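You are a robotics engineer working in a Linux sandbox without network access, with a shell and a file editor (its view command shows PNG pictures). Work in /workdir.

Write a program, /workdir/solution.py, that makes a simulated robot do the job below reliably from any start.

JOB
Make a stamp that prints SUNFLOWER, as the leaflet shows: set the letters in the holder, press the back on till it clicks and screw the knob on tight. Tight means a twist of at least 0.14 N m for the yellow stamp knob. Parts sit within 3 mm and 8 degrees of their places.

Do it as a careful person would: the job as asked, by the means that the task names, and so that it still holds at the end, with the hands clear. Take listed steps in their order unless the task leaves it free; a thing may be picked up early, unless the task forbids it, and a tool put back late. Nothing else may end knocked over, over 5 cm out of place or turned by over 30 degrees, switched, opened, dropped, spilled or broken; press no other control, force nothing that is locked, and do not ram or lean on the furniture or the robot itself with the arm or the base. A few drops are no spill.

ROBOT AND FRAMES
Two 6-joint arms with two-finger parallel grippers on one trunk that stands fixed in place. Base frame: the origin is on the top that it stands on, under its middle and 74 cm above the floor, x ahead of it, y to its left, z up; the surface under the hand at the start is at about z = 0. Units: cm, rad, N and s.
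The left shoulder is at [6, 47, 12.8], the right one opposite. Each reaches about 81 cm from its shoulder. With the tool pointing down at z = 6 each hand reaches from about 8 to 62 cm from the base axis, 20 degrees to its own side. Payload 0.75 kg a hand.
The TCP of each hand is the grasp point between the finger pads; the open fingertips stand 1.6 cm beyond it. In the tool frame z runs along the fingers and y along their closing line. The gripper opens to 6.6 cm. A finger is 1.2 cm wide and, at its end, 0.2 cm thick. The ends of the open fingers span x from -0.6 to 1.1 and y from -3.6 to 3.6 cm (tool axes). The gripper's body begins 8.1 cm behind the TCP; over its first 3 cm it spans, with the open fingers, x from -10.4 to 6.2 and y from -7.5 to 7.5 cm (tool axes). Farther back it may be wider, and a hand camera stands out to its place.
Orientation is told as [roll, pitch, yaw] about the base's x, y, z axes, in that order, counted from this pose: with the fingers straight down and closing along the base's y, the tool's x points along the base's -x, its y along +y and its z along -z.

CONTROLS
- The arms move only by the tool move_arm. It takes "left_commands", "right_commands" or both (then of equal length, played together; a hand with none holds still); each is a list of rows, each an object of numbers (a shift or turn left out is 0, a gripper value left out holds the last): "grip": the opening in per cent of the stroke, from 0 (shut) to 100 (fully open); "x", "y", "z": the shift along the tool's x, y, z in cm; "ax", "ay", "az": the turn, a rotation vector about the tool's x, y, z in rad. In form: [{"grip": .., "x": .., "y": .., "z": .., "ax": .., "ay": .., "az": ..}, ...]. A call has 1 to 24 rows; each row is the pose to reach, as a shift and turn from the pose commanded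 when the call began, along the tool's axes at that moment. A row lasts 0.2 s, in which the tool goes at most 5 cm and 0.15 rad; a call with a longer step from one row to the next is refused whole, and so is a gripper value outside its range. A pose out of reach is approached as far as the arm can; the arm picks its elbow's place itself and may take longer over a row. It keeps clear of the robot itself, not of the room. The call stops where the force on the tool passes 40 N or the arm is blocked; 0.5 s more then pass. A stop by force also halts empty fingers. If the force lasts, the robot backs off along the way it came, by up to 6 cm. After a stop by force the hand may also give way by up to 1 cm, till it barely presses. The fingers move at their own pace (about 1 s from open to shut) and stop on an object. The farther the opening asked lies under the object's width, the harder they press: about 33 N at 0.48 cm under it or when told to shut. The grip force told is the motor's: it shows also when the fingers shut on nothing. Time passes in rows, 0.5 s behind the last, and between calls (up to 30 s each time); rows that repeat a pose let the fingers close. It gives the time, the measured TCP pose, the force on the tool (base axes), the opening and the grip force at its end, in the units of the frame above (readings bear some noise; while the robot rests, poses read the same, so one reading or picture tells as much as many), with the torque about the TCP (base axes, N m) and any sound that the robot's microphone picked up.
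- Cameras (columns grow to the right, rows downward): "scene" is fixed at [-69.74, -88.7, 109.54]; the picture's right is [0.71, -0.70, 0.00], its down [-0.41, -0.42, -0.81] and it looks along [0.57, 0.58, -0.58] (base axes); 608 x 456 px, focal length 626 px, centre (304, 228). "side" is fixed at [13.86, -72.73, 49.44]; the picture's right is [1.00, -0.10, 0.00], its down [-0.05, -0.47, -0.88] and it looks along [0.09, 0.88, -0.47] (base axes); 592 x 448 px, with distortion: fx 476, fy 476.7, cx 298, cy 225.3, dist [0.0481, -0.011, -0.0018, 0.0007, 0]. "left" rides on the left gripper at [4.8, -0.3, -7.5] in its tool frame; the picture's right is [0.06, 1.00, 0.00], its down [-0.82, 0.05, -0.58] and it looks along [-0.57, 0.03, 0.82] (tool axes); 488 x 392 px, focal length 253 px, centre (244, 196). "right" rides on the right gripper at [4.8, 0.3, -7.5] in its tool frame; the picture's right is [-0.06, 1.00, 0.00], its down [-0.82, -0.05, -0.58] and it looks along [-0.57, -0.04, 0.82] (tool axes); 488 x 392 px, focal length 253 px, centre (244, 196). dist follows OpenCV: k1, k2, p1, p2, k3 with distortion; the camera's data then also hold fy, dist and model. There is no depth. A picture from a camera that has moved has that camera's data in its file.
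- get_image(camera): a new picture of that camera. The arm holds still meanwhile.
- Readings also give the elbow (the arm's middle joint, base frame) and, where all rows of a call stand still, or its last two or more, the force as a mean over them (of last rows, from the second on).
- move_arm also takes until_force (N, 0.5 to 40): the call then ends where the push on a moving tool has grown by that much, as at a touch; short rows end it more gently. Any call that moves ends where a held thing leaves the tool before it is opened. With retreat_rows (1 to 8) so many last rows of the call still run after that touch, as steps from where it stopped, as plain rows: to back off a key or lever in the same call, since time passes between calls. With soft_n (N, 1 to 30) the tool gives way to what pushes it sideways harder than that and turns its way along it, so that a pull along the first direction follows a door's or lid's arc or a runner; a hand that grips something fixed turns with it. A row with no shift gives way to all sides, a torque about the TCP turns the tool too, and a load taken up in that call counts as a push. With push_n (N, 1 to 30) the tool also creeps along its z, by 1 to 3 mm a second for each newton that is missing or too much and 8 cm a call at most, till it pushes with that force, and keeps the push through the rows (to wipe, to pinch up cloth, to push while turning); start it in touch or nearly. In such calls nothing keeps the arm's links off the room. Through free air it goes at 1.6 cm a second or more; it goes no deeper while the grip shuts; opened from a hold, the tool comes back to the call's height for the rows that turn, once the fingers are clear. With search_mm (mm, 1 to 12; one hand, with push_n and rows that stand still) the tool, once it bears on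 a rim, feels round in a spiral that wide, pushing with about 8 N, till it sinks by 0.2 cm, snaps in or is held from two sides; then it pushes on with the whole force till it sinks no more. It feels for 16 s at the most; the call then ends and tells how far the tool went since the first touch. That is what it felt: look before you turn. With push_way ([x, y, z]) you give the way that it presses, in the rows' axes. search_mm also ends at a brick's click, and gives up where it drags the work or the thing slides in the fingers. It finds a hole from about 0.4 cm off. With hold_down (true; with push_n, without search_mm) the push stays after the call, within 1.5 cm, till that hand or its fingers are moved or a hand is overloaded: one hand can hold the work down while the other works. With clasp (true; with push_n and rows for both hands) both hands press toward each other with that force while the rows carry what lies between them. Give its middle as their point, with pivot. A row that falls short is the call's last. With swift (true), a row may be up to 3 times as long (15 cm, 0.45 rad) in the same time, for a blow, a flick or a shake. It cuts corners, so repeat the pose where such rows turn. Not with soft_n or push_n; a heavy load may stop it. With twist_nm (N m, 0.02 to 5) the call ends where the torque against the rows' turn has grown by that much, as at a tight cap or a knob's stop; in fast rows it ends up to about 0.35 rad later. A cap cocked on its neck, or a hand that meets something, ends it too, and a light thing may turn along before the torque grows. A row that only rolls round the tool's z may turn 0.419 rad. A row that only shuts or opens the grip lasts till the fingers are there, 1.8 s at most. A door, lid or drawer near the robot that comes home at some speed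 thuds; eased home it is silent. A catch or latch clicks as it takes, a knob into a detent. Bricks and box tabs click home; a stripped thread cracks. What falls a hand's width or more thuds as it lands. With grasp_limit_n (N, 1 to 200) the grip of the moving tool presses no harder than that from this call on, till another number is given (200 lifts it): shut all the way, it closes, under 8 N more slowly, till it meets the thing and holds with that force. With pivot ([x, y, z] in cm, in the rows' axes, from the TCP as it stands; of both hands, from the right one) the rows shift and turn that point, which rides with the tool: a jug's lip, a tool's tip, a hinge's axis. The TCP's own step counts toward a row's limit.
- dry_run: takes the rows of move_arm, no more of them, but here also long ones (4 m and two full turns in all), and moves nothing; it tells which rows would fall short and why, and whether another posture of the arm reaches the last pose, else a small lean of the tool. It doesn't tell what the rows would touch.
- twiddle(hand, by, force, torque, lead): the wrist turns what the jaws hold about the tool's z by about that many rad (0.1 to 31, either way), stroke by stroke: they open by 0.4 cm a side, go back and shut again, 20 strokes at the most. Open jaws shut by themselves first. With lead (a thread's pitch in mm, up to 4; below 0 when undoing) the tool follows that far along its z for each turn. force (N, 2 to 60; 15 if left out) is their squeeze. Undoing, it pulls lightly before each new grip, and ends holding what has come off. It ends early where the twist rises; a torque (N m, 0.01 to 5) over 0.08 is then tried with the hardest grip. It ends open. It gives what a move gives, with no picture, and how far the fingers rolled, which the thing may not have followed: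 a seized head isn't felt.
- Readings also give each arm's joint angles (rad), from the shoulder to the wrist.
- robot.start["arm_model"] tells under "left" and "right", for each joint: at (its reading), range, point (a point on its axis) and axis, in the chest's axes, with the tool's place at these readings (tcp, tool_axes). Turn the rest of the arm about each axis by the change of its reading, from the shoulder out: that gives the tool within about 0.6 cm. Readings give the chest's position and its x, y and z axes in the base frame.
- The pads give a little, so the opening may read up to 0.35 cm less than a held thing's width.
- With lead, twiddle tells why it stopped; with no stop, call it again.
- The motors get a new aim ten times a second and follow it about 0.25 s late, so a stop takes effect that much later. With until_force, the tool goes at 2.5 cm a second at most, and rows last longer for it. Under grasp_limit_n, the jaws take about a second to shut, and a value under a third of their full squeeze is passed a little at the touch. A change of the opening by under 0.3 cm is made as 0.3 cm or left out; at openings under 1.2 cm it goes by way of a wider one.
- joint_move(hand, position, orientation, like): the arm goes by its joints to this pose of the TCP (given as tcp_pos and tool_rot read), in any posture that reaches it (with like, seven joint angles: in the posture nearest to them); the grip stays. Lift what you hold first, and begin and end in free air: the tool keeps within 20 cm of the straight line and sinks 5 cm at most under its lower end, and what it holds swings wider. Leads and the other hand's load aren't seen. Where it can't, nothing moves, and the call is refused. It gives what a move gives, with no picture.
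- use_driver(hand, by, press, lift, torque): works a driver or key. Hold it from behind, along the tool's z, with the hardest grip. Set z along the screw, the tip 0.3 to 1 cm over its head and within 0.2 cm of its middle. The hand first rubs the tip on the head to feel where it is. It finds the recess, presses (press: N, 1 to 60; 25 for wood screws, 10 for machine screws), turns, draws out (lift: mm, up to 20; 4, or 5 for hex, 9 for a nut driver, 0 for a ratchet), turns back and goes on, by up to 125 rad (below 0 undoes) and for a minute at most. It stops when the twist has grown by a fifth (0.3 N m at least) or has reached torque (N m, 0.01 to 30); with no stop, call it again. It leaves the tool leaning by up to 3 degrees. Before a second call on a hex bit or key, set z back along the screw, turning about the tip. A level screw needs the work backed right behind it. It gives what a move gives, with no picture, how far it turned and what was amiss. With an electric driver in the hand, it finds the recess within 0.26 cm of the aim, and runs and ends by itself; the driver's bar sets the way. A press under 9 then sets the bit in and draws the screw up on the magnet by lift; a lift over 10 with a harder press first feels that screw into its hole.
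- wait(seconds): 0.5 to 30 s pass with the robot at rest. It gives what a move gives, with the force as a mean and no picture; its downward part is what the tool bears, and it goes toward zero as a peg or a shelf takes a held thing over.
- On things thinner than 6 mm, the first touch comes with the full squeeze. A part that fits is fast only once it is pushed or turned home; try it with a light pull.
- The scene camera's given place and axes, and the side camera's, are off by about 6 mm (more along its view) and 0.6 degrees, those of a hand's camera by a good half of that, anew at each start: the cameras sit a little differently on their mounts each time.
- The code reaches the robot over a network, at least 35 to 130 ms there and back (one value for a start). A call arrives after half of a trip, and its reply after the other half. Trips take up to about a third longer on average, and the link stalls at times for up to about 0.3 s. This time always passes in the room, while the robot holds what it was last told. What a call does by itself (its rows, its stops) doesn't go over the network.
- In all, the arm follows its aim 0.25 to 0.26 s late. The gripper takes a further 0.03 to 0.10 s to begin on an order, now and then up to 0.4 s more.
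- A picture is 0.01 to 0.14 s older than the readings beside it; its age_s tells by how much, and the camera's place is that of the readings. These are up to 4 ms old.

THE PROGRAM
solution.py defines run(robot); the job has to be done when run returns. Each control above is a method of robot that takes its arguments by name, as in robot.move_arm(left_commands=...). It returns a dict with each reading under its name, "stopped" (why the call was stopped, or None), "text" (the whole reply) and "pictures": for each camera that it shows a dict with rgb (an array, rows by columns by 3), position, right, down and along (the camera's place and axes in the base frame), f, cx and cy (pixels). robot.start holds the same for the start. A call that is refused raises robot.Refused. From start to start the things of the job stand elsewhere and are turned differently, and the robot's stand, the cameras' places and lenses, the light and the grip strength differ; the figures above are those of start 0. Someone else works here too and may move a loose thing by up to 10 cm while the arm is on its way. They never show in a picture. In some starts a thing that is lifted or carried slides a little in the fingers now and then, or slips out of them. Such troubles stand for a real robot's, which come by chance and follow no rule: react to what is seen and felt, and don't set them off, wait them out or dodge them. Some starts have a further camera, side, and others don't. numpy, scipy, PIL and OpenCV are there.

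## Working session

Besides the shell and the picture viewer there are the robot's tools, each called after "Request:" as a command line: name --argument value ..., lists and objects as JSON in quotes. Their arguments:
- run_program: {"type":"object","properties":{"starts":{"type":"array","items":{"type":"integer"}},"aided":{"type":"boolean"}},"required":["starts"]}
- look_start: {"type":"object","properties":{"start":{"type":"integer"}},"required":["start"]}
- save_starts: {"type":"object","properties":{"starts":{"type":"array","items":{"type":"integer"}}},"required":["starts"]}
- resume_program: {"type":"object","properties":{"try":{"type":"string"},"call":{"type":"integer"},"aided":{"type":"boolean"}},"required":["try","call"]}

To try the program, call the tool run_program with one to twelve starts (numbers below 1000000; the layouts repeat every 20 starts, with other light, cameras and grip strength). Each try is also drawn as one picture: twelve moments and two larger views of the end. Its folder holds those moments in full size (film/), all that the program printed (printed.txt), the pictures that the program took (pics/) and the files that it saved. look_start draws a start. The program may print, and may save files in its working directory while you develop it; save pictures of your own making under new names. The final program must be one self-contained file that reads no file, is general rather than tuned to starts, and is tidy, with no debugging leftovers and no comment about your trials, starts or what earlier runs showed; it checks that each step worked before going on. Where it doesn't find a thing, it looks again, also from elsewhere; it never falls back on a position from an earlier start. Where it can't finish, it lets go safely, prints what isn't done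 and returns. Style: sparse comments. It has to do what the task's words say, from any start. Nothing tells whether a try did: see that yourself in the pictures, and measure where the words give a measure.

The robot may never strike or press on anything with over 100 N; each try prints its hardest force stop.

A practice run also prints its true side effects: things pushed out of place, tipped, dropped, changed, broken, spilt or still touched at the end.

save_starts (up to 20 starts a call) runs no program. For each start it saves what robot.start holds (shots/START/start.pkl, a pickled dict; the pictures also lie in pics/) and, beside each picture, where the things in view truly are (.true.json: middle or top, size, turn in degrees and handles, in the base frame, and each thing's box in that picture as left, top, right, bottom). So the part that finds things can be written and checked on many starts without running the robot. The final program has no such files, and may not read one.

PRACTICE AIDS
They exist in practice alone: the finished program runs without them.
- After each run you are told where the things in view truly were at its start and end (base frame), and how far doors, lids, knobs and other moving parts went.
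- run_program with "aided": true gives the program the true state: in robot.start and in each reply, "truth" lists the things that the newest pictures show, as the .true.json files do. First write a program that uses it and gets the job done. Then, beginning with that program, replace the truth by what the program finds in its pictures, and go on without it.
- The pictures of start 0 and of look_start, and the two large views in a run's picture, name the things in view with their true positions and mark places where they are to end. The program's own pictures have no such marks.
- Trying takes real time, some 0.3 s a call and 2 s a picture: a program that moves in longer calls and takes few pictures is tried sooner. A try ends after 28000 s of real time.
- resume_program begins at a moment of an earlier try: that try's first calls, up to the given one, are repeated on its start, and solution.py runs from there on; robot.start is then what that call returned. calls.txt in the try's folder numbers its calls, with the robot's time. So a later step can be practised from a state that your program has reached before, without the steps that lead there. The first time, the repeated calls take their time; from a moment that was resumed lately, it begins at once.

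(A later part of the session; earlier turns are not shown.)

```bash
cd /workdir; cat src/i_job.py
```

```text
# ----------------------------------------------------------------- the job

SLOT_DEPTH = RIM_Z - NECK_LENGTH - SEATED_Z
ROLL_END = 2.8
TIGHT = 0.33
KNOB_HOLD = inv(tool_at(2.9 * EZ, 0))


class Job:
    def __init__(self, robot):
        self.world = World(robot)
        self.tight = False

    # Moving and looking

    def travel(self, arm, T, grip=None):
        for other in self.world.arms:
            if other is not arm:
                self.park(other)
        self.swing(arm, T, grip)

    def swing(self, arm, T, grip=None):
        if not arm.synced:
            arm.sync()
        goal = arm.joints(T)
        path = route(self.world, arm, goal)
        if path is None:
            path = route(self.world, arm, arm.joints(self.world.base @ tool_at((34, 28 * arm.sign, 24), 0)))
            if path is not None:
                arm.swing(path)
                path = route(self.world, arm, goal)
        if path is None:
            raise Setback('no clear way for the arm')
        arm.swing(path, grip)

    def park(self, arm):
        T = self.world.base @ tool_at((34, 50 * arm.sign, 26), 0)
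        if norm(arm.tool()[:3, 3] - T[:3, 3]) > 6:
            self.swing(arm, T)

    def above(self, arm, T):
        """T, raised till the hand and its load are over everything."""
        points = HAND_POINTS if not arm.load else np.r_[HAND_POINTS, apply(arm.grip, arm.load.shape.vertices)]
        return raised(T, max(self.world.ceiling() - apply(T, points)[:, 2].min(), 0))

    def rise(self, arm):
        T = self.above(arm, arm.tool())
        if T[2, 3] > arm.tool()[2, 3] + 0.2:
            arm.line(T)

    def view(self, points, normals, weights, near, least):
        """Takes the most telling picture of the points, unless it would gain less than least."""
        for gain, arm, T in itertools.islice(viewpoints(self.world, points, normals, weights, near), 1):
            if gain >= least:
                self.travel(arm, T, STROKE)
                self.world.look(arm)
                return True
        return False

    def scan(self, least):
        world = self.world
        return self.view(world.cells, EZ, world.unseen + 1e-6, 34, least)

    def inspect(self, part):
        part.inspections += 1
        points = apply(part.T, [part.shape.middle, (0, 0, part.shape.vertices[:, 2].max())])
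        self.view(points, np.array([EZ, part.T[:3, 2]]), np.array([1.0, 2.0]), 20, 0)

    def find(self, shape, letter=None):
        """The part, seen well enough to go for it. Looks closer, then farther afield, till it is."""
        world = self.world
        for _ in range(30):
            parts = [p for p in world.parts if p.shape is shape and not p.fitted]
            if letter:
                parts = sorted((p for p in parts if p.lead(letter) > -SURE), key=lambda p: -p.lead(letter))
            for part in parts:
                plain = part.resting and part.T[2, 2] > 0.9
                if (plain or part.nearest < 22) and (not letter or part.reads(letter)):
                    return part
            unclear = [p for p in parts if p.inspections < 3]
            hints = sorted((h for h in world.hints if h[1] is shape), key=lambda h: -h[0])
            if unclear:
                self.inspect(unclear[0])
            elif self.scan(8):
                continue
            elif hints:
                point = hints[0][2]
                if all(norm(p.middle() - point) > 2 for p in world.parts):
                    self.view(point[None], EZ, np.ones(1), 20, 0)
                world.hints = [h for h in world.hints if norm(h[2] - point) > 3]
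            elif not self.scan(2):
                world.unseen += 0.6
                for part in world.parts:
                    part.inspections = 0
        raise Setback('it was not found')

    # Picking up and putting down

    def pick(self, arm, part, grasp, letter):
        world = self.world

        def recheck(planned):
            world.look(arm)
            change = gap(planned, part.T @ grasp.T)
            if part not in world.parts or norm(change[:3]) > 1.5 or norm(change[3:]) > 0.3:
                raise Setback('it is not where it was seen')
            if letter and not part.reads(letter):
                raise Setback('from close by the peg reads otherwise')
            return part.T @ grasp.T

        T = part.T @ grasp.T
        opening = next((grasp.width + more for more in (1.4, 1.0)
                        if clearance(world, arm, T, grasp.width + more, part) > 0.25), grasp.width + 0.7)
        self.travel(arm, self.above(arm, T), opening)
        T = recheck(T)
        if clearance(world, arm, T, opening, part) < 0.03:
            raise Setback('there is no room for the fingers')
        astray = norm((arm.tool() - T)[:2, 3]) > 0.25
        arm.line(*[self.above(arm, T)] * int(astray), raised(T, 0.1), step=1)
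        T = recheck(T)
        if norm((arm.tool() - T)[:3, 3]) > 0.7:
            raise Setback('the fingers did not get round it')
        arm.settle(T, 0.08, 0.12, 3)
        arm.shut()
        if not -0.45 < arm.width - grasp.width < 0.15:
            arm.open(opening)
            raise Setback('the grip missed it')
        arm.load, arm.grip = part, centred(inv(arm.tool()) @ part.T, part.shape)
        self.rise(arm)
        self.watch(arm)

    def watch(self, arm):
        """Looks at the load and what lies under it."""
        self.world.look(arm)
        if arm.width < 0.8:
            raise Setback('it slipped out')

    def release(self, arm, T, slide=0):
        arm.open(min(arm.width + 0.9, STROKE))
        arm.load.expect(T, slide)
        arm.load = None
        self.rise(arm)
        self.world.look(arm)

    def put_down(self, arm, T):
        part = arm.load
        self.travel(arm, self.above(arm, T @ inv(arm.grip)))
        self.watch(arm)
        if room(self.world, part, T) < 0.8 or clearance(self.world, arm, T @ inv(arm.grip), arm.width + 0.9, part) < 0:
            raise Setback('the place to put it down is not free')
        arm.line(raised(T, 0.6) @ inv(arm.grip), step=1.2)
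        self.watch(arm)
        arm.line(raised(T, -0.08) @ inv(arm.grip), step=0.25, hold=1)
        self.release(arm, T)

    def recover(self):
        """Leaves both hands empty and clear of the table."""
        world = self.world
        for arm in world.arms:
            if arm.load:
                arm.shut()
                if arm.width < 0.8:
                    arm.load.T = arm.tool() @ arm.grip
                    world.lose(arm.load)
                    arm.load = None
            self.rise(arm)
            if arm.load:
                self.watch(arm)
                self.put_down(arm, self.nearest_stop(arm))

    def nearest_stop(self, arm):
        part, here = arm.load, arm.tool()
        stops = np.array(stopovers(self.world, part, here[:2, 3]))
        tools = stops @ inv(arm.grip)
        cost = strain(arm, tools) + norm(tools[:, :3, 3] - here[:3, 3], axis=1) / 10 + 3 * (stops[:, 2, 2] < 0.9)
        for i in np.argsort(cost):
            if np.isfinite(cost[i]) and clearance(self.world, arm, tools[i], arm.width + 0.9, part) > 0.05:
                return stops[i]
        raise Setback('there is no place to put it down')

    def fetch(self, shape, letter, targets):
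        """Gets the part into a hand that can fit it, by stopovers if need be. Returns the arm and the target."""
        for _ in range(5):
            part = self.find(shape, letter)
            leg = plan(self.world, part, [self.world.holder.T @ T for T in targets])
            if not leg:
                self.inspect(part)
                raise Setback('no way was found to grip and place it')
            arm, grasp, stop, index = leg
            self.pick(arm, part, grasp, letter)
            if stop is None:
                return arm, targets[index]
            self.put_down(arm, stop)
        raise Setback('it cannot be brought within reach')

    # Fitting

    def lower(self, arm, target, height, across):
        """Brings the load to that height over its target (a function of nothing) and squarely above it."""
        def tool():
            return raised(target(), height) @ inv(arm.grip)

        astray = norm((arm.tool() - tool())[:2, 3]) > 0.15
        arm.line(*[raised(tool(), arm.tool()[2, 3] - tool()[2, 3])] * int(astray), tool(), step=0.8)
        self.watch(arm)
        if not arm.grip_seen or abs(self.height(arm, target) - height) > 0.6:
            raise Setback('it has shifted in the fingers')
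        arm.settle(tool(), across, 0.15)

    def height(self, arm, target):
        return (arm.tool() @ arm.grip - target())[2, 3]

    def hover(self, arm, target):
        self.travel(arm, self.above(arm, target() @ inv(arm.grip)))
        self.watch(arm)
        if clearance(self.world, arm, raised(target(), 0.4) @ inv(arm.grip), arm.width + 0.7, arm.load) < 0:
            raise Setback('there is no room for the fingers')

    def feel_in(self, arm, target, order, enough):
        """Pushes the load down to the ordered height, circling where it bears on a rim. Returns whether it went in."""
        def tool(x=0, y=0):
            return pose((x, y, order)) @ target() @ inv(arm.grip)

        arm.line(tool(), step=0.25, hold=1)
        for radius in (0.12, 0.22):
            if self.height(arm, target) >= enough:
                circle = [tool(radius * np.cos(a), radius * np.sin(a)) for a in TWELFTHS]
                arm.follow([arm.joints(T) for T in circle + [tool()]])
        return self.height(arm, target) < enough

    def target(self, place):
        return lambda: self.world.holder.T @ place

    def rests_at(self, part, place):
        miss = gap(self.world.holder.T @ place, part.T)
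        return part in self.world.parts and norm(miss[:2]) < 0.3 and abs(miss[2]) < 0.3 and norm(miss[3:]) < 8 * DEG

    def unset_slots(self):
        taken = [p.T[1, 3] for p in self.world.parts if p.fitted]
        return [slot for slot, y in enumerate(SLOT_Y) if all(abs(y - other) > 0.5 for other in taken)]

    def set_letter(self, slot):
        letter = WORD[slot]
        places = [flat(0, SLOT_Y[slot], SEATED_Z, yaw) for yaw in (0, np.pi)[:1 + (letter in HALF_TURN_ALIKE)]]
        peg = self.find(PEG, letter)
        if not any(self.rests_at(peg, place) for place in places):
            arm, place = self.fetch(PEG, letter, places)
            peg = arm.load
            self.insert_peg(arm, self.target(place))
        place = next((place for place in places if self.rests_at(peg, place)), None)
        if place is None or not peg.reads(letter):
            raise Setback('it is not down in its slot')
        peg.expect(self.world.holder.T @ place)
        peg.fitted = True

    def insert_peg(self, arm, target):
        self.hover(arm, target)
        self.lower(arm, target, PEG_LENGTH + 0.3, 0.15)
        for _ in range(3):
            self.lower(arm, target, SLOT_DEPTH + 1.2, 0.08)
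            necked = raised(target(), SLOT_DEPTH + 0.3) @ inv(arm.grip)
            arm.line(necked, step=0.35)
            arm.settle(necked, 0.05, 0.2)
            if self.feel_in(arm, target, SLOT_DEPTH - 0.55, SLOT_DEPTH - 0.25):
                arm.line(raised(target(), 0.3) @ inv(arm.grip), step=0.3)
                return self.release(arm, target(), 0.25)
        raise Setback('it does not go in')

    def press_back(self):
        world = self.world
        arm, place = self.fetch(BACK, None, [flat(0, 0, POST_Z, yaw) for yaw in (0, np.pi)])
        target, arm.clicked = self.target(place), False
        self.hover(arm, target)
        if self.unset_slots():
            raise Setback('a letter has left its slot')
        try:
            for _ in range(3):
                self.lower(arm, target, PIN_Z - POST_Z + 0.35, 0.05)
                if self.feel_in(arm, target, 0.1, 0.55):
                    self.press(arm)
                if arm.clicked:
                    return
            raise Setback('it does not click home')
        finally:
            if arm.clicked:
                world.holder.shape = STAMP
                world.parts = [p for p in world.parts if not p.fitted and p is not arm.load]
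                self.release(arm, target())

    def press(self, arm):
        for force in (8, 14, 19, 23, 27, 30, 32):
            if not arm.clicked:
                arm.bear(force)
        arm.bear(10)
        arm.bear(0)

    def knob_height(self, knob):
        """How far the knob, which has to be on the stud, still stands above the back; None where it is not."""
        D = inv(self.world.holder.T) @ knob.T
        height = D[2, 3] - STUD_FOOT
        if knob in self.world.parts and norm(D[:2, 3]) < 0.45 and D[2, 2] > 0.97 and -0.5 < height < 1.2:
            return np.clip(height, 0, 0.75)
        return None

    def wound_back(self, arm, hold):
        """The knob's place on the back at which the wrist has its whole stroke before it."""
        tool = self.world.holder.T @ pose(STUD_FOOT * EZ) @ inv(hold)
        return flat(0, 0, STUD_FOOT, arm.solve(tool[None])[0][0, 5] + ROLL_END)

    def start_knob(self):
        arm, _ = self.fetch(KNOB, None, [flat(0, 0, STUD_FOOT, yaw) for yaw in TWELFTHS])
        knob, target = arm.load, self.target(self.wound_back(arm, arm.grip))
        self.hover(arm, target)
        self.lower(arm, target, STUD_TOP - BACK_THICKNESS + 0.35, 0.04)
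        for height in np.arange(0.75, 0.1, -0.15):
            arm.line(raised(target(), height) @ inv(arm.grip), hold=1)
            if self.height(arm, target) > height + 0.15:
                break
        try:
            self.stroke(arm)
        finally:
            self.release(arm, raised(target(), 0.55), 0.2)
        return knob

    def screw_knob(self):
        world = self.world
        knob = self.find(KNOB)
        if self.knob_height(knob) is None:
            knob = self.start_knob()
        arm = min(world.arms, key=lambda a: norm(a.tool()[:3, 3] - knob.middle()))
        target = self.target(self.wound_back(arm, KNOB_HOLD))

        def tool():
            height = self.knob_height(knob)
            if height is None:
                raise Setback('it is not on the stud')
            knob.expect(raised(target(), height), 0.15)
            return knob.T @ inv(KNOB_HOLD)

        self.travel(arm, self.above(arm, tool()), KNOB_WIDTH + 1.2)
        world.look(arm)
        arm.line(self.above(arm, tool()), tool(), step=0.8)
        stiff = False
        for _ in range(14):
            world.look(arm)
            arm.settle(tool(), 0.08, 0.2)
            try:
                if stiff and self.tighten(arm):
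                    break
                stiff = self.stroke(arm)
            finally:
                arm.open(KNOB_WIDTH + 1.2)
            arm.settle(raised(arm.tool(), (tool() - arm.tool())[2, 3]), 0.3, 0.3, 2)
            arm.roll(-ROLL_END - arm.q[5])
        else:
            raise Setback('it does not get tight')
        self.rise(arm)
        world.look(arm)
        height = self.knob_height(knob)
        if height is None or height > 0.35:
            raise Setback('it has not come down on the back')
        self.tight = True

    def stroke(self, arm):
        """Turns the knob with a light grip. Returns whether it became stiff."""
        arm.shut(15)
        return bool(arm.roll(ROLL_END - arm.q[5], 0.08, 0.25, twist_nm=0.09))

    def tighten(self, arm):
        arm.shut()
        for _ in range(40):
            arm.roll(0.015 if arm.wrench()[5] > 0.1 else 0.04)
            if arm.wrench()[5] > TIGHT:
                return True
        return False

    # The whole job

    def open_steps(self):
        """What can be done next, by what is lacking till it is."""
        if self.world.holder.shape is STAMP:
            return {} if self.tight else {'the knob is not tight': self.screw_knob}
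        letters = {f'the letter {WORD[slot]} is not set': functools.partial(self.set_letter, slot)
                   for slot in self.unset_slots()}
        return letters or {'the back is not on': self.press_back}

    def make(self):
        failures = Counter()
        while steps := self.open_steps():
            lack = min(steps, key=lambda step: failures[step] // 3)
            if failures[lack] >= 12:
                print('Not done:', ', '.join(steps) + '; the steps after that were left out.')
                return
            try:
                self.recover()
                steps[lack]()
            except Setback as why:
                print(f'Setback while {lack}: {why}')
                failures[lack] += 1

    def withdraw(self):
        for _ in range(4):
            with contextlib.suppress(Setback):
                self.recover()
                for arm in self.world.arms:
                    self.park(arm)
                return
        print('Not done: the hands could not be drawn back.')


def run(robot):
    job = Job(robot)
    try:
        job.make()
    finally:
        job.withdraw()
```

```bash
cd /workdir; cat src/g_world.py src/f_find.py
```

```text
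# --------------------------------------------------------------- the world

def centred(grip, shape):
    """The pose in the tool's frame nearest to grip at which both pads lie flat on the shape."""
    closing = grip[1, :3]
    k = abs(closing).argmax()
    normal = unit(closing * (1, 1, 0)) if shape is KNOB and k < 2 else np.sign(closing[k]) * np.eye(3)[k]
    grip = pose(EZ) @ spin(np.cross(grip[:3, :3] @ normal, EY)) @ pose(-EZ) @ grip
    return pose(-apply(grip, shape.middle) * EY) @ grip


class World:
    """What the hand cameras have shown of the table."""

    def __init__(self, robot):
        self.robot, self.rng = robot, np.random.default_rng(0)
        self.base = inv(find_board(robot.start['pictures']))
        self.arms = [Arm(robot, side, self.base) for side in ('left', 'right')]
        self.board, self.holder = Thing(BOARD, np.eye(4)), Thing(HOLDER, HOLDER_HOME)
        self.leaflet = Thing(LEAFLET, np.eye(4))
        self.parts, self.hints = [], []
        self.cells = corners(np.arange(-33, 22, 3), np.arange(-54, 55, 3), [2])
        self.unseen = 1.0 * (abs(self.cells[:, :2] - (-4.5, 0)) < (19, 38)).all(1)
        for arm in self.arms:
            self.look(arm, robot.start['pictures'][arm.side])

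    def things(self):
        return [self.board, self.holder] + self.parts

    def furniture(self, arm):
        return [self.leaflet, Thing(TRUNK, pose(arm.errors[6:]) @ self.base)]

    def ceiling(self):
        """The height above which a hand and its load pass over everything."""
        standing = [t for t in self.things() if all(t is not arm.load for arm in self.arms)]
        return max(t.heights().max() for t in standing) + 1.3

    def lose(self, part):
        """Forgets a part, and marks the table around it for another search."""
        self.parts.remove(part)
        self.unseen += 3 * np.exp(-0.5 * (norm((self.cells - part.middle())[:, :2], axis=1) / 7) ** 2)

    def look(self, arm, picture=None):
        view = View(picture or self.robot.get_image(camera=arm.side)['pictures'][arm.side])
        view.fingers = fingers_at(inv(arm.mount), arm.width)
        if self.locate(arm, view):
            self.discover(view)
            for part in self.parts:
                if part.shape is PEG and not part.fitted:
                    R = read_peg(view, part, self.things())
                    if part is arm.load:
                        arm.grip = arm.grip @ R
            uv, depth = view.project(self.cells)
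            clear = view.cast(uv, self.things())[0] > depth - 1
            self.unseen *= 1 - sight(arm, view.T[None], self.cells, EZ, 34)[0] * np.where(clear, 0.95, 0.5)
        return view

    def locate(self, arm, view):
        """Fits the camera, then each known part, then all together. Returns whether the picture made sense."""
        expected, J, covariance = arm.expected_camera()
        camera = (view, expected, np.linalg.inv(covariance))
        fixed = [(view, t, self.things()) for t in (self.board, self.holder)]
        vague = np.trace(covariance[:3, :3])
        for widen in (1, 4, 16):
            view.T = expected
            if vague > 0.3 or widen > 1:
                view.T = search_pose(view, self.board, covariance * widen, self.rng)
            self.carry(arm, view)
            reaches = (8, 5, 3, 2) if vague * widen > 0.1 else (4, 2.5)
            share, count = align([(view, expected, camera[2] / widen)], fixed, reaches)[1][0]
            if share > 0.35 or count < 40 * share:
                break
        else:
            view.T = expected
            self.carry(arm, view)
            return False
        self.carry(arm, view)
        holder = self.holder.T
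        movers = [camera, (self.holder, HOLDER_HOME, sigmas((0.05, 0.05, 0.01), (0.1, 0.4, 0.3)))]
        movers += filter(None, [self.track(view, part) for part in list(self.parts) if part is not arm.load])
        H, shares = align(movers, [(view, t, self.things()) for t in [self.board] + [m[0] for m in movers[1:]]], (2, 1.5))
        doubts = np.linalg.inv(H)
        for i, (part, _, _) in enumerate(movers[2:], 2):
            part.doubt = doubts[6 * i:6 * i + 6, 6 * i:6 * i + 6]
            self.land(view, part)
        if shares[1, 1] < 25:
            self.holder.T = holder
        arm.learn(view.T, expected, J, covariance, shares[0, 1] > 60)
        if arm.load:
            self.track_load(arm, view)
        return True

    def land(self, view, part):
        """Slides a part in a free pose along the line of sight, out of the ground or down onto what bears it."""
        if not part.resting:
            points, ray = apply(part.T, part.shape.vertices), unit(part.middle() - view.T[:3, 3])
            afloat = max(min(part.distance(t) for t in self.things() if t is not part), 0)
            drop = min((points[:, 2] - ground(points)).min(), afloat)
            part.T = pose(ray * np.clip(drop / max(-ray[2], 0.5), -0.5, 0.5)) @ part.T

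    def carry(self, arm, view):
        if arm.load:
            arm.load.T = view.T @ inv(arm.mount) @ arm.grip

    def refit(self, view, part, doubt, astray):
        """Fits a part near its pose or, failing that, farther astray. Returns the share found and the prior used."""
        def shake(poses, scale):
            return poses @ nudges(self.rng.multivariate_normal(np.zeros(6), astray * scale ** 2, len(poses)))

        start, results = part.T, []
        for prior in (doubt, doubt + astray):
            if results:
                part.T = hunt(view, part.shape, shake(np.tile(start, (1500, 1, 1)), 1), shake, (0.4, 0.2, 0.1))
            mover = (part, part.T, np.linalg.inv(prior))
            share, count = align([mover], [(view, part, self.things())], (3, 2, 1.5))[1][0]
            results.append((share * min(count / 8, 1) - 0.1 * len(results), part.T, mover))
            if results[-1][0] > 0.7:
                break
        share, part.T, mover = max(results, key=lambda result: result[0])
        return share, mover

    def track(self, view, part):
        uv, depth = view.project(part.middle())
        if not view.inside(uv, -part.shape.radius * view.f / max(depth, 1)):
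            return None
        expected = len(visible_edges(view, part, self.things(), 3.0).points)
        if expected < 14:
            return None
        before = part.T
        drift = part.drift(0.03, 0.3) if part.fitted else part.drift(0.1, 3.5 / part.shape.radius)
        share, mover = self.refit(view, part, part.doubt + drift, 16 * drift + 4 * part.doubt)
        distance = norm(part.middle() - view.T[:3, 3])
        if share > 0.5 and (distance < 17 and expected >= 50 or self.pinned(view, part)):
            part.nearest = min(part.nearest, distance)
            return mover
        part.T = before
        if expected >= 25 and share < (0.2 if part.fitted else 0.4):
            self.lose(part)
        return None

    def pinned(self, view, part):
        """Whether the picture by itself tells where the part is."""
        edges = visible_edges(view, part, self.things(), 3.0)
        marks = find_marks(view, part, edges, 1.5)
        residual, _, J = misfit(view, part, marks)
        loose = part.drift(2, 60 / part.shape.radius) + part.doubt
        doubt = np.linalg.inv(J.T * trust(residual, marks, 1.5) @ J / PIXEL_SIGMA ** 2 + np.linalg.inv(loose))
        return np.trace(doubt[:3, :3]) < 0.3 ** 2

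    def track_load(self, arm, view):
        part = arm.load
        arm.grip = centred(arm.grip, part.shape)
        self.carry(arm, view)
        A = adjoint(inv(arm.grip) @ pose(EZ))
        doubt, astray = (A @ np.linalg.inv(sigmas((shift, 0.02, shift), (0.5, angle, 0.5))) @ A.T
                         for shift, angle in ((0.12, 2), (0.5, 15)))
        share, _ = self.refit(view, part, doubt, astray)
        arm.grip_seen = share > 0.45
        if arm.grip_seen:
            arm.grip = arm.mount @ inv(view.T) @ part.T
        self.carry(arm, view)

    def discover(self, view):
        backs = 0
        for uv, shape, stuff, anchor, stances in seeds(view, self.rng):
            around = uv + 1.5 * corners((-1, 0, 1), (-1, 0, 1), [0])[:, :2]
            _, which, seen, _ = view.cast(around, self.things() + [self.leaflet])
            twins = [part for part in self.parts if part.shape is shape and shape is not PEG]
            if ((which < 0) | (which > 1) | (which == 1) & (seen == ANY) | (seen == BROWN) & (stuff in (RED, BROWN))).any():
                continue
            backs += shape is BACK
            if shape is BACK and (backs > 2 or self.holder.shape is STAMP) or any(a.load in twins for a in self.arms):
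                continue
            part = self.identify(view, shape, uv, anchor, stances)
            if part:
                self.parts = [p for p in self.parts if p not in twins] + [part]
                self.land(view, part)

    def identify(self, view, shape, uv, anchor, stances):
        """The part that explains a seed, if one does. Likelier stances are favoured."""
        found = []
        for rank, stance in enumerate(stances + (None,)):
            T = guess_pose(view, shape, uv, anchor, stance, self.rng)
            if T is None:
                continue
            part = Thing(shape, T, stance is not None and shape is not BACK)
            prior = (part, T, np.linalg.inv(part.drift(0.5, 15 / shape.radius)))
            H, [(share, count)] = align([prior], [(view, part, self.things())], (3, 2, 1.5))
            part.doubt, part.nearest = np.linalg.inv(H), norm(part.middle() - view.T[:3, 3])
            score = rate(view, shape, part.T[None])[0]
            apart = min(part.distance(t) for t in self.things())
            fits = (share > 0.65 and count >= 14 and score > 12 and apart > -0.3
                    and (part.resting or apart < 0.5 and self.plausible(view, part)))
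            found.append((fits, score + 10 * share - 2.5 * rank, part))
            if fits and share > 0.8 and part.resting:
                break
        fits, merit, part = max(found, key=lambda entry: entry[:2], default=(False, 0, None))
        if not fits and merit > 10 and all(norm(part.middle() - p) > 3 for _, _, p in self.hints):
            self.hints.append((merit, shape, part.middle()))
        return part if fits else None

    def plausible(self, view, part):
        """A part in a free pose has to be near, above the ground, and suit the colours better than what is behind."""
        points = apply(part.T, part.shape.vertices)
        if (points[:, 2] < ground(points) - 0.3).any() or part.shape is not BACK and part.nearest > 26:
            return False
        uv = view.project(self.rng.dirichlet(np.full(len(points), 0.1), 200) @ points)[0]
        others = self.things() + view.hand()
        (_, which, stuff, _), behind = view.cast(uv, [part] + others), view.cast(uv, others)[2]
        suits, rows = view.suit(uv), np.nonzero((which == 0) & view.inside(uv))[0]
        gain = suits[rows, stuff[rows]] - np.where(behind[rows] == WOOD, 0.5, suits[rows, behind[rows]])
        return gain.sum() > 0.1 * len(rows)


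def sight(arm, cameras, points, normals, near):
    """How well the arm's camera, at each of its poses, would show each point; near is the distance wanted."""
    lens = arm.lens
    rays = points - cameras[:, None, :3, 3]
    c = rays @ cameras[:, :3, :3]
    uv = (c[..., :2] / np.maximum(c[..., 2:], 0.1) * lens.f + lens.centre).clip(-9, 999)
    facing = -(unit(rays) * normals).sum(2)
    return sample(arm.window, uv) * ramp(norm(rays, axis=2), near + 4, near - 6) * ramp(facing, 0.2, 0.7)


# ---------------------------------------------------------- finding things

def find_board(pictures):
    """The board's pose in the base frame: the rectangle that holds most mat and least table."""
    x, y = np.meshgrid(np.arange(-20, 90, 0.5), np.arange(-80, 80, 0.5))
    votes = np.zeros(x.shape, np.float32)
    for name, picture in pictures.items():
        view = View(picture)
        uv, depth = view.project(np.dstack([x, y, np.full_like(x, MAT_TOP)]))
        vote = sample(view.suits[..., MAT] - view.suits[..., WOOD], uv) * (view.inside(uv) & (depth > 1))
        votes += vote * (0.3 if name in ('left', 'right') else 1)
    best = (-np.inf, None)
    for yaw in np.arange(-20, 21, 2) * DEG:
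        M = cv2.getRotationMatrix2D((110, 160), yaw / DEG, 1)
        score = cv2.blur(cv2.warpAffine(votes, M, votes.shape[::-1]), [int(2 * s) + 1 for s in BOARD_SIZE])
        _, top, _, at = cv2.minMaxLoc(score)
        u, v = cv2.invertAffineTransform(M) @ (*at, 1)
        best = max(best, (top * (1 - 0.3 * abs(yaw)), (u / 2 - 20, v / 2 - 80, 0, yaw)))
    return flat(*best[1])


def draw_glyph(strokes):
    image = np.zeros((200, 200), np.uint8)
    cv2.polylines(image, [np.int32(np.array(s) * [40, -40] + 100) for s in strokes], False, 255, 16)
    return cv2.resize(image, (50, 50), interpolation=cv2.INTER_AREA) / 255


INK = np.array([draw_glyph(strokes) for strokes in GLYPHS.values()])
# Each printed face: its middle, right and up in the peg's frame, and half the letter's height.
PRINTS = (((0, 0, PEG_LENGTH), -EY, EX, 0.325),
          ((-PEG_WIDTH / 2, 0, 3.3), -EY, EZ, 0.41), ((PEG_WIDTH / 2, 0, 3.3), EY, EZ, 0.41))


def read_peg(view, peg, scene):
    """Weighs each letter and quarter turn by the label and the side print, and turns the peg's frame to the best."""
    spots = corners(np.linspace(-1.75, 1.75, 15), np.linspace(-1.6, 1.6, 13), [0])[:, :2]
    things = [peg] + [t for t in scene if t is not peg] + view.hand()
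    for quarter, (middle, right, up, size) in itertools.product(range(4), PRINTS):
        face = peg.T @ spin(quarter * np.pi / 2 * EZ) @ pose(middle, np.c_[right, up, np.cross(right, up)])
        eye = apply(inv(face), view.T[:3, 3])
        pixels = (view.f / norm(eye)) ** 2 * eye[2] / norm(eye)
        if eye[2] < 0.3 * norm(eye) or pixels < 25:
            continue
        inner = spots[abs(spots[:, 0]) * size < 0.6]
        uv, depth = view.project(apply(face, np.c_[inner * size, 0 * inner[:, 0]]))
        seen, which, _, _ = view.cast(uv, things)
        clear = view.inside(uv) & (which == 0) & (abs(seen - depth) < 0.1)
        if clear.mean() < 0.7:
            continue
        rays = view.rays(uv[clear, None] + 1.1 * corners((-1, 0, 1), (-1, 0, 1), [0])[:, :2]) @ face[:3, :3]
        at = (eye - rays * eye[2] / rays[..., 2:])[..., :2] / size
        column, row = np.clip(at * [10, -10] + 25, 0, 49).astype(int).transpose(2, 0, 1)
        drawn = np.log(1 - 0.93 * INK[:, row, column].mean(2)) / GAMMA
        trend = np.linalg.qr(np.c_[inner[clear], np.ones(clear.sum())])[0]
        shade = sample(view.colour, uv[clear]).mean(1)
        shade, drawn = shade - trend @ (trend.T @ shade), drawn - drawn @ trend @ trend.T
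        depth = np.clip(drawn @ shade / (drawn ** 2).sum(1), 0.6, 1.6)
        left = ((shade - depth[:, None] * drawn) ** 2).mean(1)
        peg.ink[:, quarter] += min(pixels / 10, 12) * np.log(((shade ** 2).mean() + 0.002) / (left + 0.002))
    letter, quarter = np.unravel_index(peg.ink.argmax(), peg.ink.shape)
    quarter %= 2 if list(GLYPHS)[letter] in HALF_TURN_ALIKE else 4
    R = spin(quarter * np.pi / 2 * EZ)
    peg.T, peg.ink, peg.doubt = peg.T @ R, np.roll(peg.ink, -quarter, 1), adjoint(R).T @ peg.doubt @ adjoint(R)
    return R


SIDES = unit(np.array([(np.cos(2.39996 * i), np.sin(2.39996 * i), z / np.sqrt(1 - z * z))
                       for i, z in enumerate(np.linspace(-0.993, 0.993, 140))]))


@functools.cache
def probes(shape):
    """For each side that the shape may be seen from: points on its edges and faces, with weights."""
    thing, rng, rows = Thing(shape, np.eye(4)), np.random.default_rng(0), []
    view = View({'rgb': np.zeros((4, 4, 3)), 'position': 0 * EZ, 'right': EX, 'down': EY, 'along': EZ,
                 'f': 700, 'cx': 200, 'cy': 200})
    view.size = np.array([400, 400])
    for side in SIDES:
        right = unit(np.cross(side, EZ))
        view.T = pose(shape.middle + 40 * side, np.c_[right, np.cross(-side, right), -side])
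        edges = visible_edges(view, thing, [], 2.0)
        chosen = np.linspace(0, len(edges.points) - 1, 40).astype(int)
        uv = rng.uniform(-1, 1, (1500, 2)) * shape.radius * 18 + 200
        depth, which, stuff, _ = view.cast(uv, [thing])
        count = np.bincount(stuff[which == 0], minlength=ANY + 1) * (np.arange(ANY + 1) != ANY)
        chance = np.cumsum(((which == 0) / np.sqrt(np.maximum(count, 1))[stuff])[np.argsort(stuff)])
        faces = np.argsort(stuff)[np.searchsorted(chance, (np.arange(20) + 0.5) / 20 * chance[-1])]
        rows.append((np.r_[edges.points[chosen], view.T[:3, 3] + view.rays(uv[faces]) * depth[faces, None]],
                     edges.across[chosen] @ view.T[:3, :2].T, stuff[faces], len(edges.points)))
    points, across, stuff, length = map(np.array, zip(*rows))
    return points, across, stuff, np.sqrt(length / length.max())


@functools.lru_cache(1)
def contours(view):
    """Per pixel: the structure tensor of the colours, and whether the fingers leave it free."""
    gx, gy = (cv2.Sobel(view.colour, cv2.CV_32F, *d) / 8 for d in ((1, 0), (0, 1)))
    tensor = cv2.GaussianBlur(np.dstack([(gx * gx).mean(2), (gx * gy).mean(2), (gy * gy).mean(2)]), (0, 0), 0.9)
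    free = np.zeros(tensor.shape[:2], np.float32)
    free[2:-2, 2:-2] = 1
    for finger in view.hand():
        for vertices, _ in finger.shape.solids:
            uv = view.project(apply(finger.T, vertices))[0]
            cv2.fillConvexPoly(free, cv2.convexHull(np.int32(uv.clip(-9999, 9999))), 0)
    return np.dstack([tensor, cv2.erode(free, np.ones((3, 3)))])


def rate(view, shape, poses):
    """How well the picture shows the shape at each of the poses."""
    points, across, stuff, weight = probes(shape)
    D = inv(view.T) @ poses
    R = D[:, :3, :3]
    side = ((-np.einsum('nji,nj->ni', R, D[:, :3, 3]) - shape.middle) @ SIDES.T).argmax(1)
    c = points[side] @ R.transpose(0, 2, 1) + D[:, None, :3, 3]
    rays = c[..., :2] / np.maximum(c[..., 2:], 0.1)
    uv = (rays * view.f + view.centre).clip(-9, 999)
    xx, xy, yy, free = sample(contours(view), uv).transpose(2, 0, 1)
    n = unit((across[side] @ R.transpose(0, 2, 1))[..., :2])
    over = (xx[:, :40] * n[..., 0] ** 2 + 2 * xy[:, :40] * n[..., 0] * n[..., 1] + yy[:, :40] * n[..., 1] ** 2).clip(0)
    strength = (np.sqrt(over) - np.sqrt(((xx + yy)[:, :40] - over).clip(0))).clip(0)
    suit = np.take_along_axis(view.suit(uv[:, 40:]), stuff[side][..., None], 2)[..., 0]
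    return (np.c_[strength / (strength + 0.025) - 0.25, suit - 0.65] * free).sum(1) * weight[side]


def hunt(view, shape, poses, shake, rounds):
    """The best pose that comes of rating the given ones and shaking the best of them."""
    for scale in rounds:
        best = poses[np.argsort(-rate(view, shape, poses))[:25]]
        poses = np.r_[best, shake(np.repeat(best, 24, 0), scale)]
    return poses[rate(view, shape, poses).argmax()]


def guess_pose(view, shape, uv, anchor, stance, rng):
    """Hunts for the shape with the anchor (a middle and a spread) at the pixel, in a stance or in any (None)."""
    eye, n = view.T[:3, 3], 1200 if stance is not None and shape is not BACK else 5000
    rough, seats = np.full(3, stance is None), SEATS.get(shape, ()) if stance == 0 else ()

    def lowest(poses):
        corner = shape.vertices[(poses[:, 2, :3] @ shape.vertices.T).argmin(1)]
        return np.einsum('nij,nj->ni', poses[:, :3, :3], corner) + poses[:, :3, 3]

    def lower(poses, level):
        ray = poses[:, :3, :3] @ shape.middle + poses[:, :3, 3] - eye
        poses[:, :3, 3] += ray * ((level - lowest(poses)[:, 2]) / np.minimum(ray[:, 2], -1))[:, None]
        return poses

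    def supported(poses):
        middle, low = poses[:, :3, :3] @ shape.middle + poses[:, :3, 3], lowest(poses)
        if stance is None:
            return poses[low[:, 2] > ground(low) - 0.01]
        return poses[abs(low[:, 2] - footing(middle, seats)) < 0.01]

    def shake(poses, scale):
        level, middle = lowest(poses)[:, 2], poses[:, :3, :3] @ shape.middle + poses[:, :3, 3]
        angles = rng.normal(size=(len(poses), 3)) * scale * 0.3 / shape.radius * np.maximum(rough, EZ)
        moved = turns(angles) @ poses
        moved[:, :3, 3] = middle + rng.normal(size=middle.shape) * 0.15 * scale - moved[:, :3, :3] @ shape.middle
        return supported(lower(moved, level))

    level = rng.choice(sorted({0, MAT_TOP, *(seat[2] for seat in seats)}), n)
    poses = turns(rng.uniform(0, 2 * np.pi, (n, 1)) * EZ)
    if stance is not None:
        poses = poses @ spin(stance * EY)
    elif shape is BACK:
        poses = poses @ turns(rng.normal(size=(n, 3)) * (0.06, 0.2, 0))
    else:
        rolls = rng.normal(size=(n, 1)) * rng.choice([0.03, 0.4], (n, 1))
        poses = poses @ turns(rng.uniform(0, 2.3, (n, 1)) * EY) @ turns(rolls * EZ)
    if stance is None:
        level = np.where(rng.random(n) < 0.7, level, rng.choice([REST_Z, RACK_Z, RIM_Z, POST_Z], n))
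    held = np.einsum('nij,nj->ni', poses[:, :3, :3], anchor[0] + rng.uniform(-1, 1, (n, 3)) * anchor[1])
    height = level + held[:, 2] - lowest(poses)[:, 2]
    poses[:, :3, 3] = view.at_height(uv, height[:, None]) - held
    poses = supported(poses)
    rounds = (1, 0.6, 0.35) if stance is not None else (1.5, 1, 1, 0.6, 0.6, 0.35)
    return hunt(view, shape, poses, shake, rounds) if len(poses) else None


def blobs(view, mask, height, least, most):
    """Middles of the mask's patches whose area, seen at that height, lies between least and most."""
    _, _, stats, middles = cv2.connectedComponentsWithStats(np.uint8(mask & (contours(view)[..., 3] > 0)))
    far = view.project(view.at_height(middles[1:], height))[1]
    area = stats[1:, cv2.CC_STAT_AREA] * (far / view.f) ** 2
    return middles[1:][(area > least) & (area < most) & (stats[1:, cv2.CC_STAT_AREA] > 2)]


def seeds(view, rng):
    """Pixels at which a part may show: the pixel, the part's shape, the stuff seen, its anchor and its stances."""
    red, green, blue = view.colour.transpose(2, 0, 1)
    white = np.uint8((abs(red - blue) < 0.19) & (abs(red - green) < 0.11) & (green > 4.6))
    for step in (cv2.MORPH_CLOSE, cv2.MORPH_OPEN):
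        white = cv2.morphologyEx(white, step, np.ones((3, 3)))
    for uv in blobs(view, white > 0, 5, 0.7, 5.5):
        yield uv, PEG, WHITE, ((0, 0, PEG_LENGTH), (0.25, 0.25, 0)), (0, np.pi / 2)
    for uv in blobs(view, green - blue > 0.75, 3.5, 2, 20):
        yield uv, KNOB, YELLOW, ((0, 0, 2.6), (0.6, 0.6, 0.6)), (0, np.pi / 2, np.pi)
    rows, columns = np.nonzero(cv2.erode(np.uint8(view.suits[..., BROWN] > 0.8), np.ones((7, 7))))
    for i in rng.permutation(len(rows))[:25]:
        yield np.array([columns[i], rows[i]], float), BACK, BROWN, ((0, 0, BACK_THICKNESS), (1, 9.5, 0)), (0,)
    redness = red - green
    for uv in blobs(view, (redness > 0.3) & (redness > cv2.blur(redness, (13, 13)) + 0.12), 1.5, 0.04, 2):
        yield uv, PEG, RED, ((0, 0, 0.1), (0.5, 0.5, 0.1)), (np.pi / 2, 0)
```

```bash
cd /workdir; cat src/d_vision.py; ls runs | tail -5; ls runs/020_start3
```

```text
# ------------------------------------------------------------------ vision

GAMMA = 2.4
MAT_HUE = np.array([-0.54, 0, 0.03], np.float32)


def ramp(v, low, high):
    return np.clip((v - low) / (high - low), 0, 1)


def sample(image, uv):
    points = uv.reshape(-1, 2).astype(np.float32)
    padded = np.zeros((len(points) // 1024 + 1, 1024, 2), np.float32)
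    padded.reshape(-1, 2)[:len(points)] = points
    out = cv2.remap(image, padded, None, cv2.INTER_LINEAR, borderMode=cv2.BORDER_REPLICATE)
    return out.reshape((-1,) + image.shape[2:])[:len(points)].reshape(uv.shape[:-1] + image.shape[2:])


class View:
    """A picture, its camera's pose T and, per pixel, how well the colour suits each stuff."""

    def __init__(self, picture):
        axes = np.c_[picture['right'], picture['down'], picture['along']]
        self.told = pose(picture['position'], Rotation.from_matrix(axes).as_matrix())
        self.T = self.told
        self.f, self.centre = picture['f'], np.array([picture['cx'], picture['cy']]) - 0.5
        self.size = np.array(picture['rgb'].shape[1::-1])
        self.light = cv2.GaussianBlur(picture['rgb'].astype(np.float32) ** GAMMA, (0, 0), 0.6)
        self.rgb = self.light ** (1 / GAMMA)
        self.fingers = []
        colour = np.log(self.rgb + 8)
        teal = colour[::3, ::3][colour[::3, ::3, 1] - colour[::3, ::3, 0] > 0.35]
        if len(teal) > 500:
            colour -= np.clip(np.median(teal - teal[:, 1:2], 0) - MAT_HUE, -0.07, 0.07) * 0.7
        self.colour = colour
        red, green, blue = colour.transpose(2, 0, 1)
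        mat = ramp(green - red, 0.2, 0.42)
        warm = ramp(red - blue, 0.1, 0.3) * ramp(red - green, -0.12, -0.02)
        grey = (1 - ramp(red - blue, 0.2, 0.4)) * (1 - mat)
        dark = np.maximum(grey * (1 - ramp(green, 4.8, 5.2)), 1 - ramp(green, 3.5, 4.0))
        white = grey * (0.4 + 0.6 * ramp(green, 4.3, 5.0))
        yellow = ramp(2 * green - blue - red, 0.25, 0.6) * (1 - mat)
        rubber = np.maximum(ramp(red - green, 0.3, 0.55), 0.7 * (1 - mat) * (1 - ramp(green, 3.8, 4.4)))
        brown = ramp(red - green, 0.02, 0.09) * (0.3 + 0.7 * ramp(red - green - 0.4 * (red - blue), -0.02, 0.02))
        self.halves = np.dstack([mat, warm, dark, white]), np.dstack([yellow, rubber, brown, np.full_like(mat, 0.7)])
        self.suits = np.dstack(self.halves)

    def suit(self, uv):
        return np.concatenate([sample(half, uv) for half in self.halves], -1)

    def project(self, X):
        c = apply(inv(self.T), X)
        return c[..., :2] / np.maximum(c[..., 2:], 0.1) * self.f + self.centre, c[..., 2]

    def rays(self, uv):
        d = (np.asarray(uv, float) - self.centre) / self.f
        return np.concatenate([d, np.ones(d.shape[:-1] + (1,))], -1) @ self.T[:3, :3].T

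    def at_height(self, uv, z):
        d = self.rays(uv)
        return self.T[:3, 3] + d * (z - self.T[2, 3]) / np.minimum(d[..., 2:], -1e-3)

    def inside(self, uv, margin=3):
        return ((uv > margin) & (uv < self.size - 1 - margin)).all(-1)

    def hand(self):
        return [Thing(f.shape, self.T @ f.T) for f in self.fingers]

    def cast(self, uv, things):
        """What the pixels show: depth, index of the thing (-1 for none), stuff and normal."""
        rays = self.rays(uv)
        depth, which = np.full(len(uv), 1e3), np.full(len(uv), -1)
        stuff, normal = np.full(len(uv), ANY), np.zeros((len(uv), 3))
        for i, thing in enumerate(things):
            R = thing.T[:3, :3]
            ray, d, solid, n = thing.shape.cast(apply(inv(thing.T), self.T[:3, 3]), rays @ R)
            near = d < depth[ray]
            ray = ray[near]
            depth[ray], which[ray] = d[near], i
            stuff[ray], normal[ray] = thing.shape.stuff[solid[near]], n[near] @ R.T
        return depth, which, stuff, normal


Edges = namedtuple('Edges', 'points across sides lit line')
Marks = namedtuple('Marks', 'points across uv weight')


def pick(rows, keep):
    return type(rows)(*(column[keep] for column in rows))


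def visible_edges(view, thing, scene, spacing=5.0):
    """Points of the thing at which the picture should show an edge, and what lies on either side."""
    s = thing.shape
    X = apply(thing.T, s.points)
    uv, depth = view.project(X)
    eye = apply(inv(thing.T), view.T[:3, 3]) - s.points
    front1, front2 = (eye * s.n1).sum(1) > 0, (eye * s.n2).sum(1) > 0
    sharp = (s.n1 * s.n2).sum(1) < 0.7
    keep = np.nonzero((depth > 1) & view.inside(uv, 4)
                      & ((front1 != front2) | front1 & (sharp | (s.owner < 0))))[0]
    run = view.project(X[keep] + s.steps[keep] @ thing.T[:3, :3].T)[0] - uv[keep]
    length = norm(run, axis=1)
    line = s.owner[keep] < 0
    count = np.cumsum(length / np.where(line, 2.5 * spacing, spacing)).astype(int)
    chosen = (np.diff(count, prepend=0) > 0) & (s.to_end[keep] * length / norm(s.steps[keep], axis=1) > 2)
    keep, line, across = keep[chosen], line[chosen], unit(run[chosen])[:, ::-1] * [1, -1]
    uv, depth = uv[keep], depth[keep]
    things = [thing] + [t for t in scene if t is not thing] + view.hand()
    probes = uv[:, None] + np.array([-2.5, -0.3, 0.3, 2.5])[:, None] * across[:, None]
    d, which, stuff, normal = (a.reshape((len(uv), 4) + a.shape[1:])
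                               for a in view.cast(probes.reshape(-1, 2), things))
    slack = 0.05 + 0.012 * depth
    free = (d[:, 1:3].min(1) > depth - slack) & (d.min(1) > depth - 8 * slack)
    own = ((which[:, 1:3] == 0) & (abs(d[:, 1:3] - depth[:, None]) < slack[:, None])).any(1)
    bent = (normal[:, 1] * normal[:, 2]).sum(1) < 0.8
    change = stuff[:, 1] != stuff[:, 2]
    clean = (stuff[:, 0] == stuff[:, 1]) & (stuff[:, 2] == stuff[:, 3])
    clean |= (stuff[:, :3] == (WOOD, WOOD, RED)).all(1) | (stuff[:, 1:] == (RED, WOOD, WOOD)).all(1)
    clean &= change | ((normal[:, ::2] * normal[:, 1::2]).sum(2).min(1) > 0.8)
    apart = abs(d[:, 1] - d[:, 2]) > 0.5
    ok = free & own & clean & np.where(line, (stuff == MAT).all(1), change | bent | apart)
    lit = np.where(change, 0, normal[:, 2, 2] - normal[:, 1, 2])
    return pick(Edges(s.points[keep], across, stuff[:, 1:3], lit, line), ok)


def find_marks(view, thing, edges, reach):
    """Searches the picture across each expected edge, up to reach pixels to either side."""
    uv = view.project(apply(thing.T, edges.points))[0]
    offsets = np.arange(-2 * np.ceil(reach) - 5, 2 * np.ceil(reach) + 6) / 2
    grid = uv[:, None] + offsets[:, None] * edges.across[:, None]
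    side = edges.across[:, ::-1] * [1, -1] * np.where(edges.line, 2.4, 0.8)[:, None]
    linear = np.mean([sample(view.light, grid + k * side[:, None]) for k in range(-2, 3)], 0)
    profile = linear ** (1 / GAMMA)
    suits = view.suit(grid)
    suits[..., MAT + 1:] = np.maximum(suits[..., MAT + 1:], 0.25 * (1 - suits[..., MAT, None]))
    rows = np.arange(len(uv))
    rise = profile[:, 6:-2] - profile[:, 2:-6]
    light = profile.mean(2)
    ridge = 3 * (light[:, 4:-4] - np.maximum(light[:, 8:], light[:, :-8]) / 2
                 - (light[:, 8:] + light[:, :-8]) / 4)
    strength = np.where(edges.line[:, None], ridge, norm(rise, axis=2))
    fit = (0.1 + suits[rows, :-8, edges.sides[:, 0]]) * (0.1 + suits[rows, 8:, edges.sides[:, 1]]) / 1.21
    fit *= np.where(edges.lit[:, None] * rise.sum(2) < -0.3 * norm(rise, axis=2), 0.35, 1)
    left, mid, right = strength[:, :-2], strength[:, 1:-1], strength[:, 2:]
    scale = np.where(edges.line, 8, 25)[:, None]
    quality = np.where((mid >= left) & (mid > right) & (mid > 4), fit[:, 1:-1] * mid / (abs(mid) + scale), 0)
    quality *= view.inside(grid[:, 5:-5], 2)
    best = (quality * np.exp(-0.5 * (offsets[5:-5] / reach) ** 2)).argmax(1)
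    # Blur is symmetric in linear light only, so the exact place is taken there.
    step = np.einsum('nok,nk->no', linear[:, 4:] - linear[:, :-4], rise[rows, best + 1])
    peak = np.where(edges.line[:, None], np.pad(ridge, ((0, 0), (2, 2)), 'edge'), step)
    top = best + 2 + np.argmax([peak[rows, best + k] for k in (2, 3, 4)], 0)
    a, b, c = (peak[rows, top + k] for k in (-1, 0, 1))
    shift = offsets[2:-2][top] + 0.25 * np.clip((a - c) / np.minimum(a - 2 * b + c, -1e-6), -1, 1)
    return Marks(edges.points, edges.across, uv + shift[:, None] * edges.across, quality[rows, best])


def misfit(view, thing, marks):
    """Pixel residuals of the marks and their derivatives by nudges of the camera and of the thing."""
    D = inv(view.T) @ thing.T
    c = apply(D, marks.points)
    xy = c[:, :2] / c[:, 2:]
    residual = ((xy * view.f + view.centre - marks.uv) * marks.across).sum(1)
    g = np.c_[marks.across, -(marks.across * xy).sum(1)] * view.f / c[:, 2:]
    h = g @ D[:3, :3]
    return residual, -np.c_[g, np.cross(c, g)], np.c_[h, np.cross(marks.points, h)]


def trust(residual, marks, width):
    return marks.weight * np.maximum(1 - (residual / width) ** 2, 0) ** 2


def sigmas(shift, angle):
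    return np.diag(1 / np.r_[np.broadcast_to(shift, 3), np.broadcast_to(angle, 3) * DEG] ** 2)


PIXEL_SIGMA = 0.8


def align(movers, sightings, reaches):
    """Fits the poses of views and things to the edges in the pictures.

    movers: (view or thing, prior pose, prior information). sightings: (view, thing, scene).
    Returns the information on the movers and, per sighting, the share of edges found and their number.
    """
    slot = {id(m[0]): slice(6 * i, 6 * i + 6) for i, m in enumerate(movers)}
    for reach in reaches:
        found = []
        for view, thing, scene in sightings:
            edges = visible_edges(view, thing, scene, 5.0 if thing.shape.radii.max() > 5 else 3.0)
            if reach > 6:
                edges = pick(edges, edges.sides[:, 0] != edges.sides[:, 1])
            found.append(find_marks(view, thing, edges, reach))
        for width in np.geomspace(1.5 * reach, max(1.2, 0.4 * reach), 5):
            H, b, shares = np.zeros((6 * len(movers),) * 2), np.zeros(6 * len(movers)), []
            for mover, prior, info in movers:
                s = slot[id(mover)]
                H[s, s] += info
                b[s] += info @ gap(mover.T, prior)
            for (view, thing, _), marks in zip(sightings, found):
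                residual, *derivatives = misfit(view, thing, marks)
                J = np.zeros((len(residual), len(b)))
                for owner, derivative in zip((view, thing), derivatives):
                    if id(owner) in slot:
                        J[:, slot[id(owner)]] = derivative
                w = trust(residual, marks, width) / max(PIXEL_SIGMA, 0.25 * width) ** 2
                H += J.T * w @ J
                b -= J.T @ (w * residual)
                good = (marks.weight > 0.1) & (abs(residual) < 1)
                shares.append((good.sum() / max(len(good), 1), good.sum()))
            step = np.linalg.solve(H, b)
            for mover, _, _ in movers:
                mover.T = nudge(mover.T, step[slot[id(mover)]])
    return H, np.array(shares)


def search_pose(view, board, covariance, rng):
    """Coarse camera pose: the one, drawn around view.T, at which the mat's outline and colour fit best."""
    x, y = np.meshgrid(np.arange(-40, 40, 0.5), np.arange(-60, 60, 0.5))
    eye = view.T[:3, 3]
    ray, _, solid, _ = board.shape.cast(eye, np.c_[x.ravel(), y.ravel(), np.full(x.size, MAT_TOP)] - eye)
    chart = np.zeros(x.size, np.float32)
    chart[ray] = board.shape.stuff[solid] == MAT
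    uv = rng.uniform(0, view.size - 1, (3000, 2))
    uv = uv[view.cast(uv, view.hand())[1] < 0]
    seen = sample(view.suits[..., MAT].copy(), uv)
    weight = 1 - 0.6 * sample(view.suits[..., DARK].copy(), uv)
    local = view.rays(uv) @ view.T[:3, :3]
    mean, spread_, prior = np.zeros(6), covariance, np.linalg.inv(covariance)
    for blur in (3, 3, 2, 2, 1.5, 1.5, 1, 1, 1, 1):
        smooth = cv2.GaussianBlur(chart.reshape(x.shape), (0, 0), blur)
        draws = rng.multivariate_normal(mean, spread_, 500)
        poses = np.array([nudge(view.T, d) for d in draws])
        rays = local @ poses[:, :3, :3].transpose(0, 2, 1)
        t = (MAT_TOP - poses[:, None, 2, 3:]) / np.minimum(rays[..., 2:], -1e-2)
        expected = sample(smooth, (poses[:, None, :2, 3] + rays[..., :2] * t + [40, 60]).clip(0, 300) * 2)
        cost = (expected - seen) ** 2 @ weight + 0.5 * np.einsum('ni,ij,nj->n', draws, prior, draws)
        best = draws[np.argsort(cost)[:40]]
        spread_ = 0.7 * np.cov(best.T) + 0.3 * spread_
        mean = best.mean(0)
    return nudge(view.T, mean)
018_start0
019_start0
019_start4
020_start17
020_start3
calls.txt
film
film.png
log.pkl
log.txt
pics
printed.txt
solution.py
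texts.txt
```

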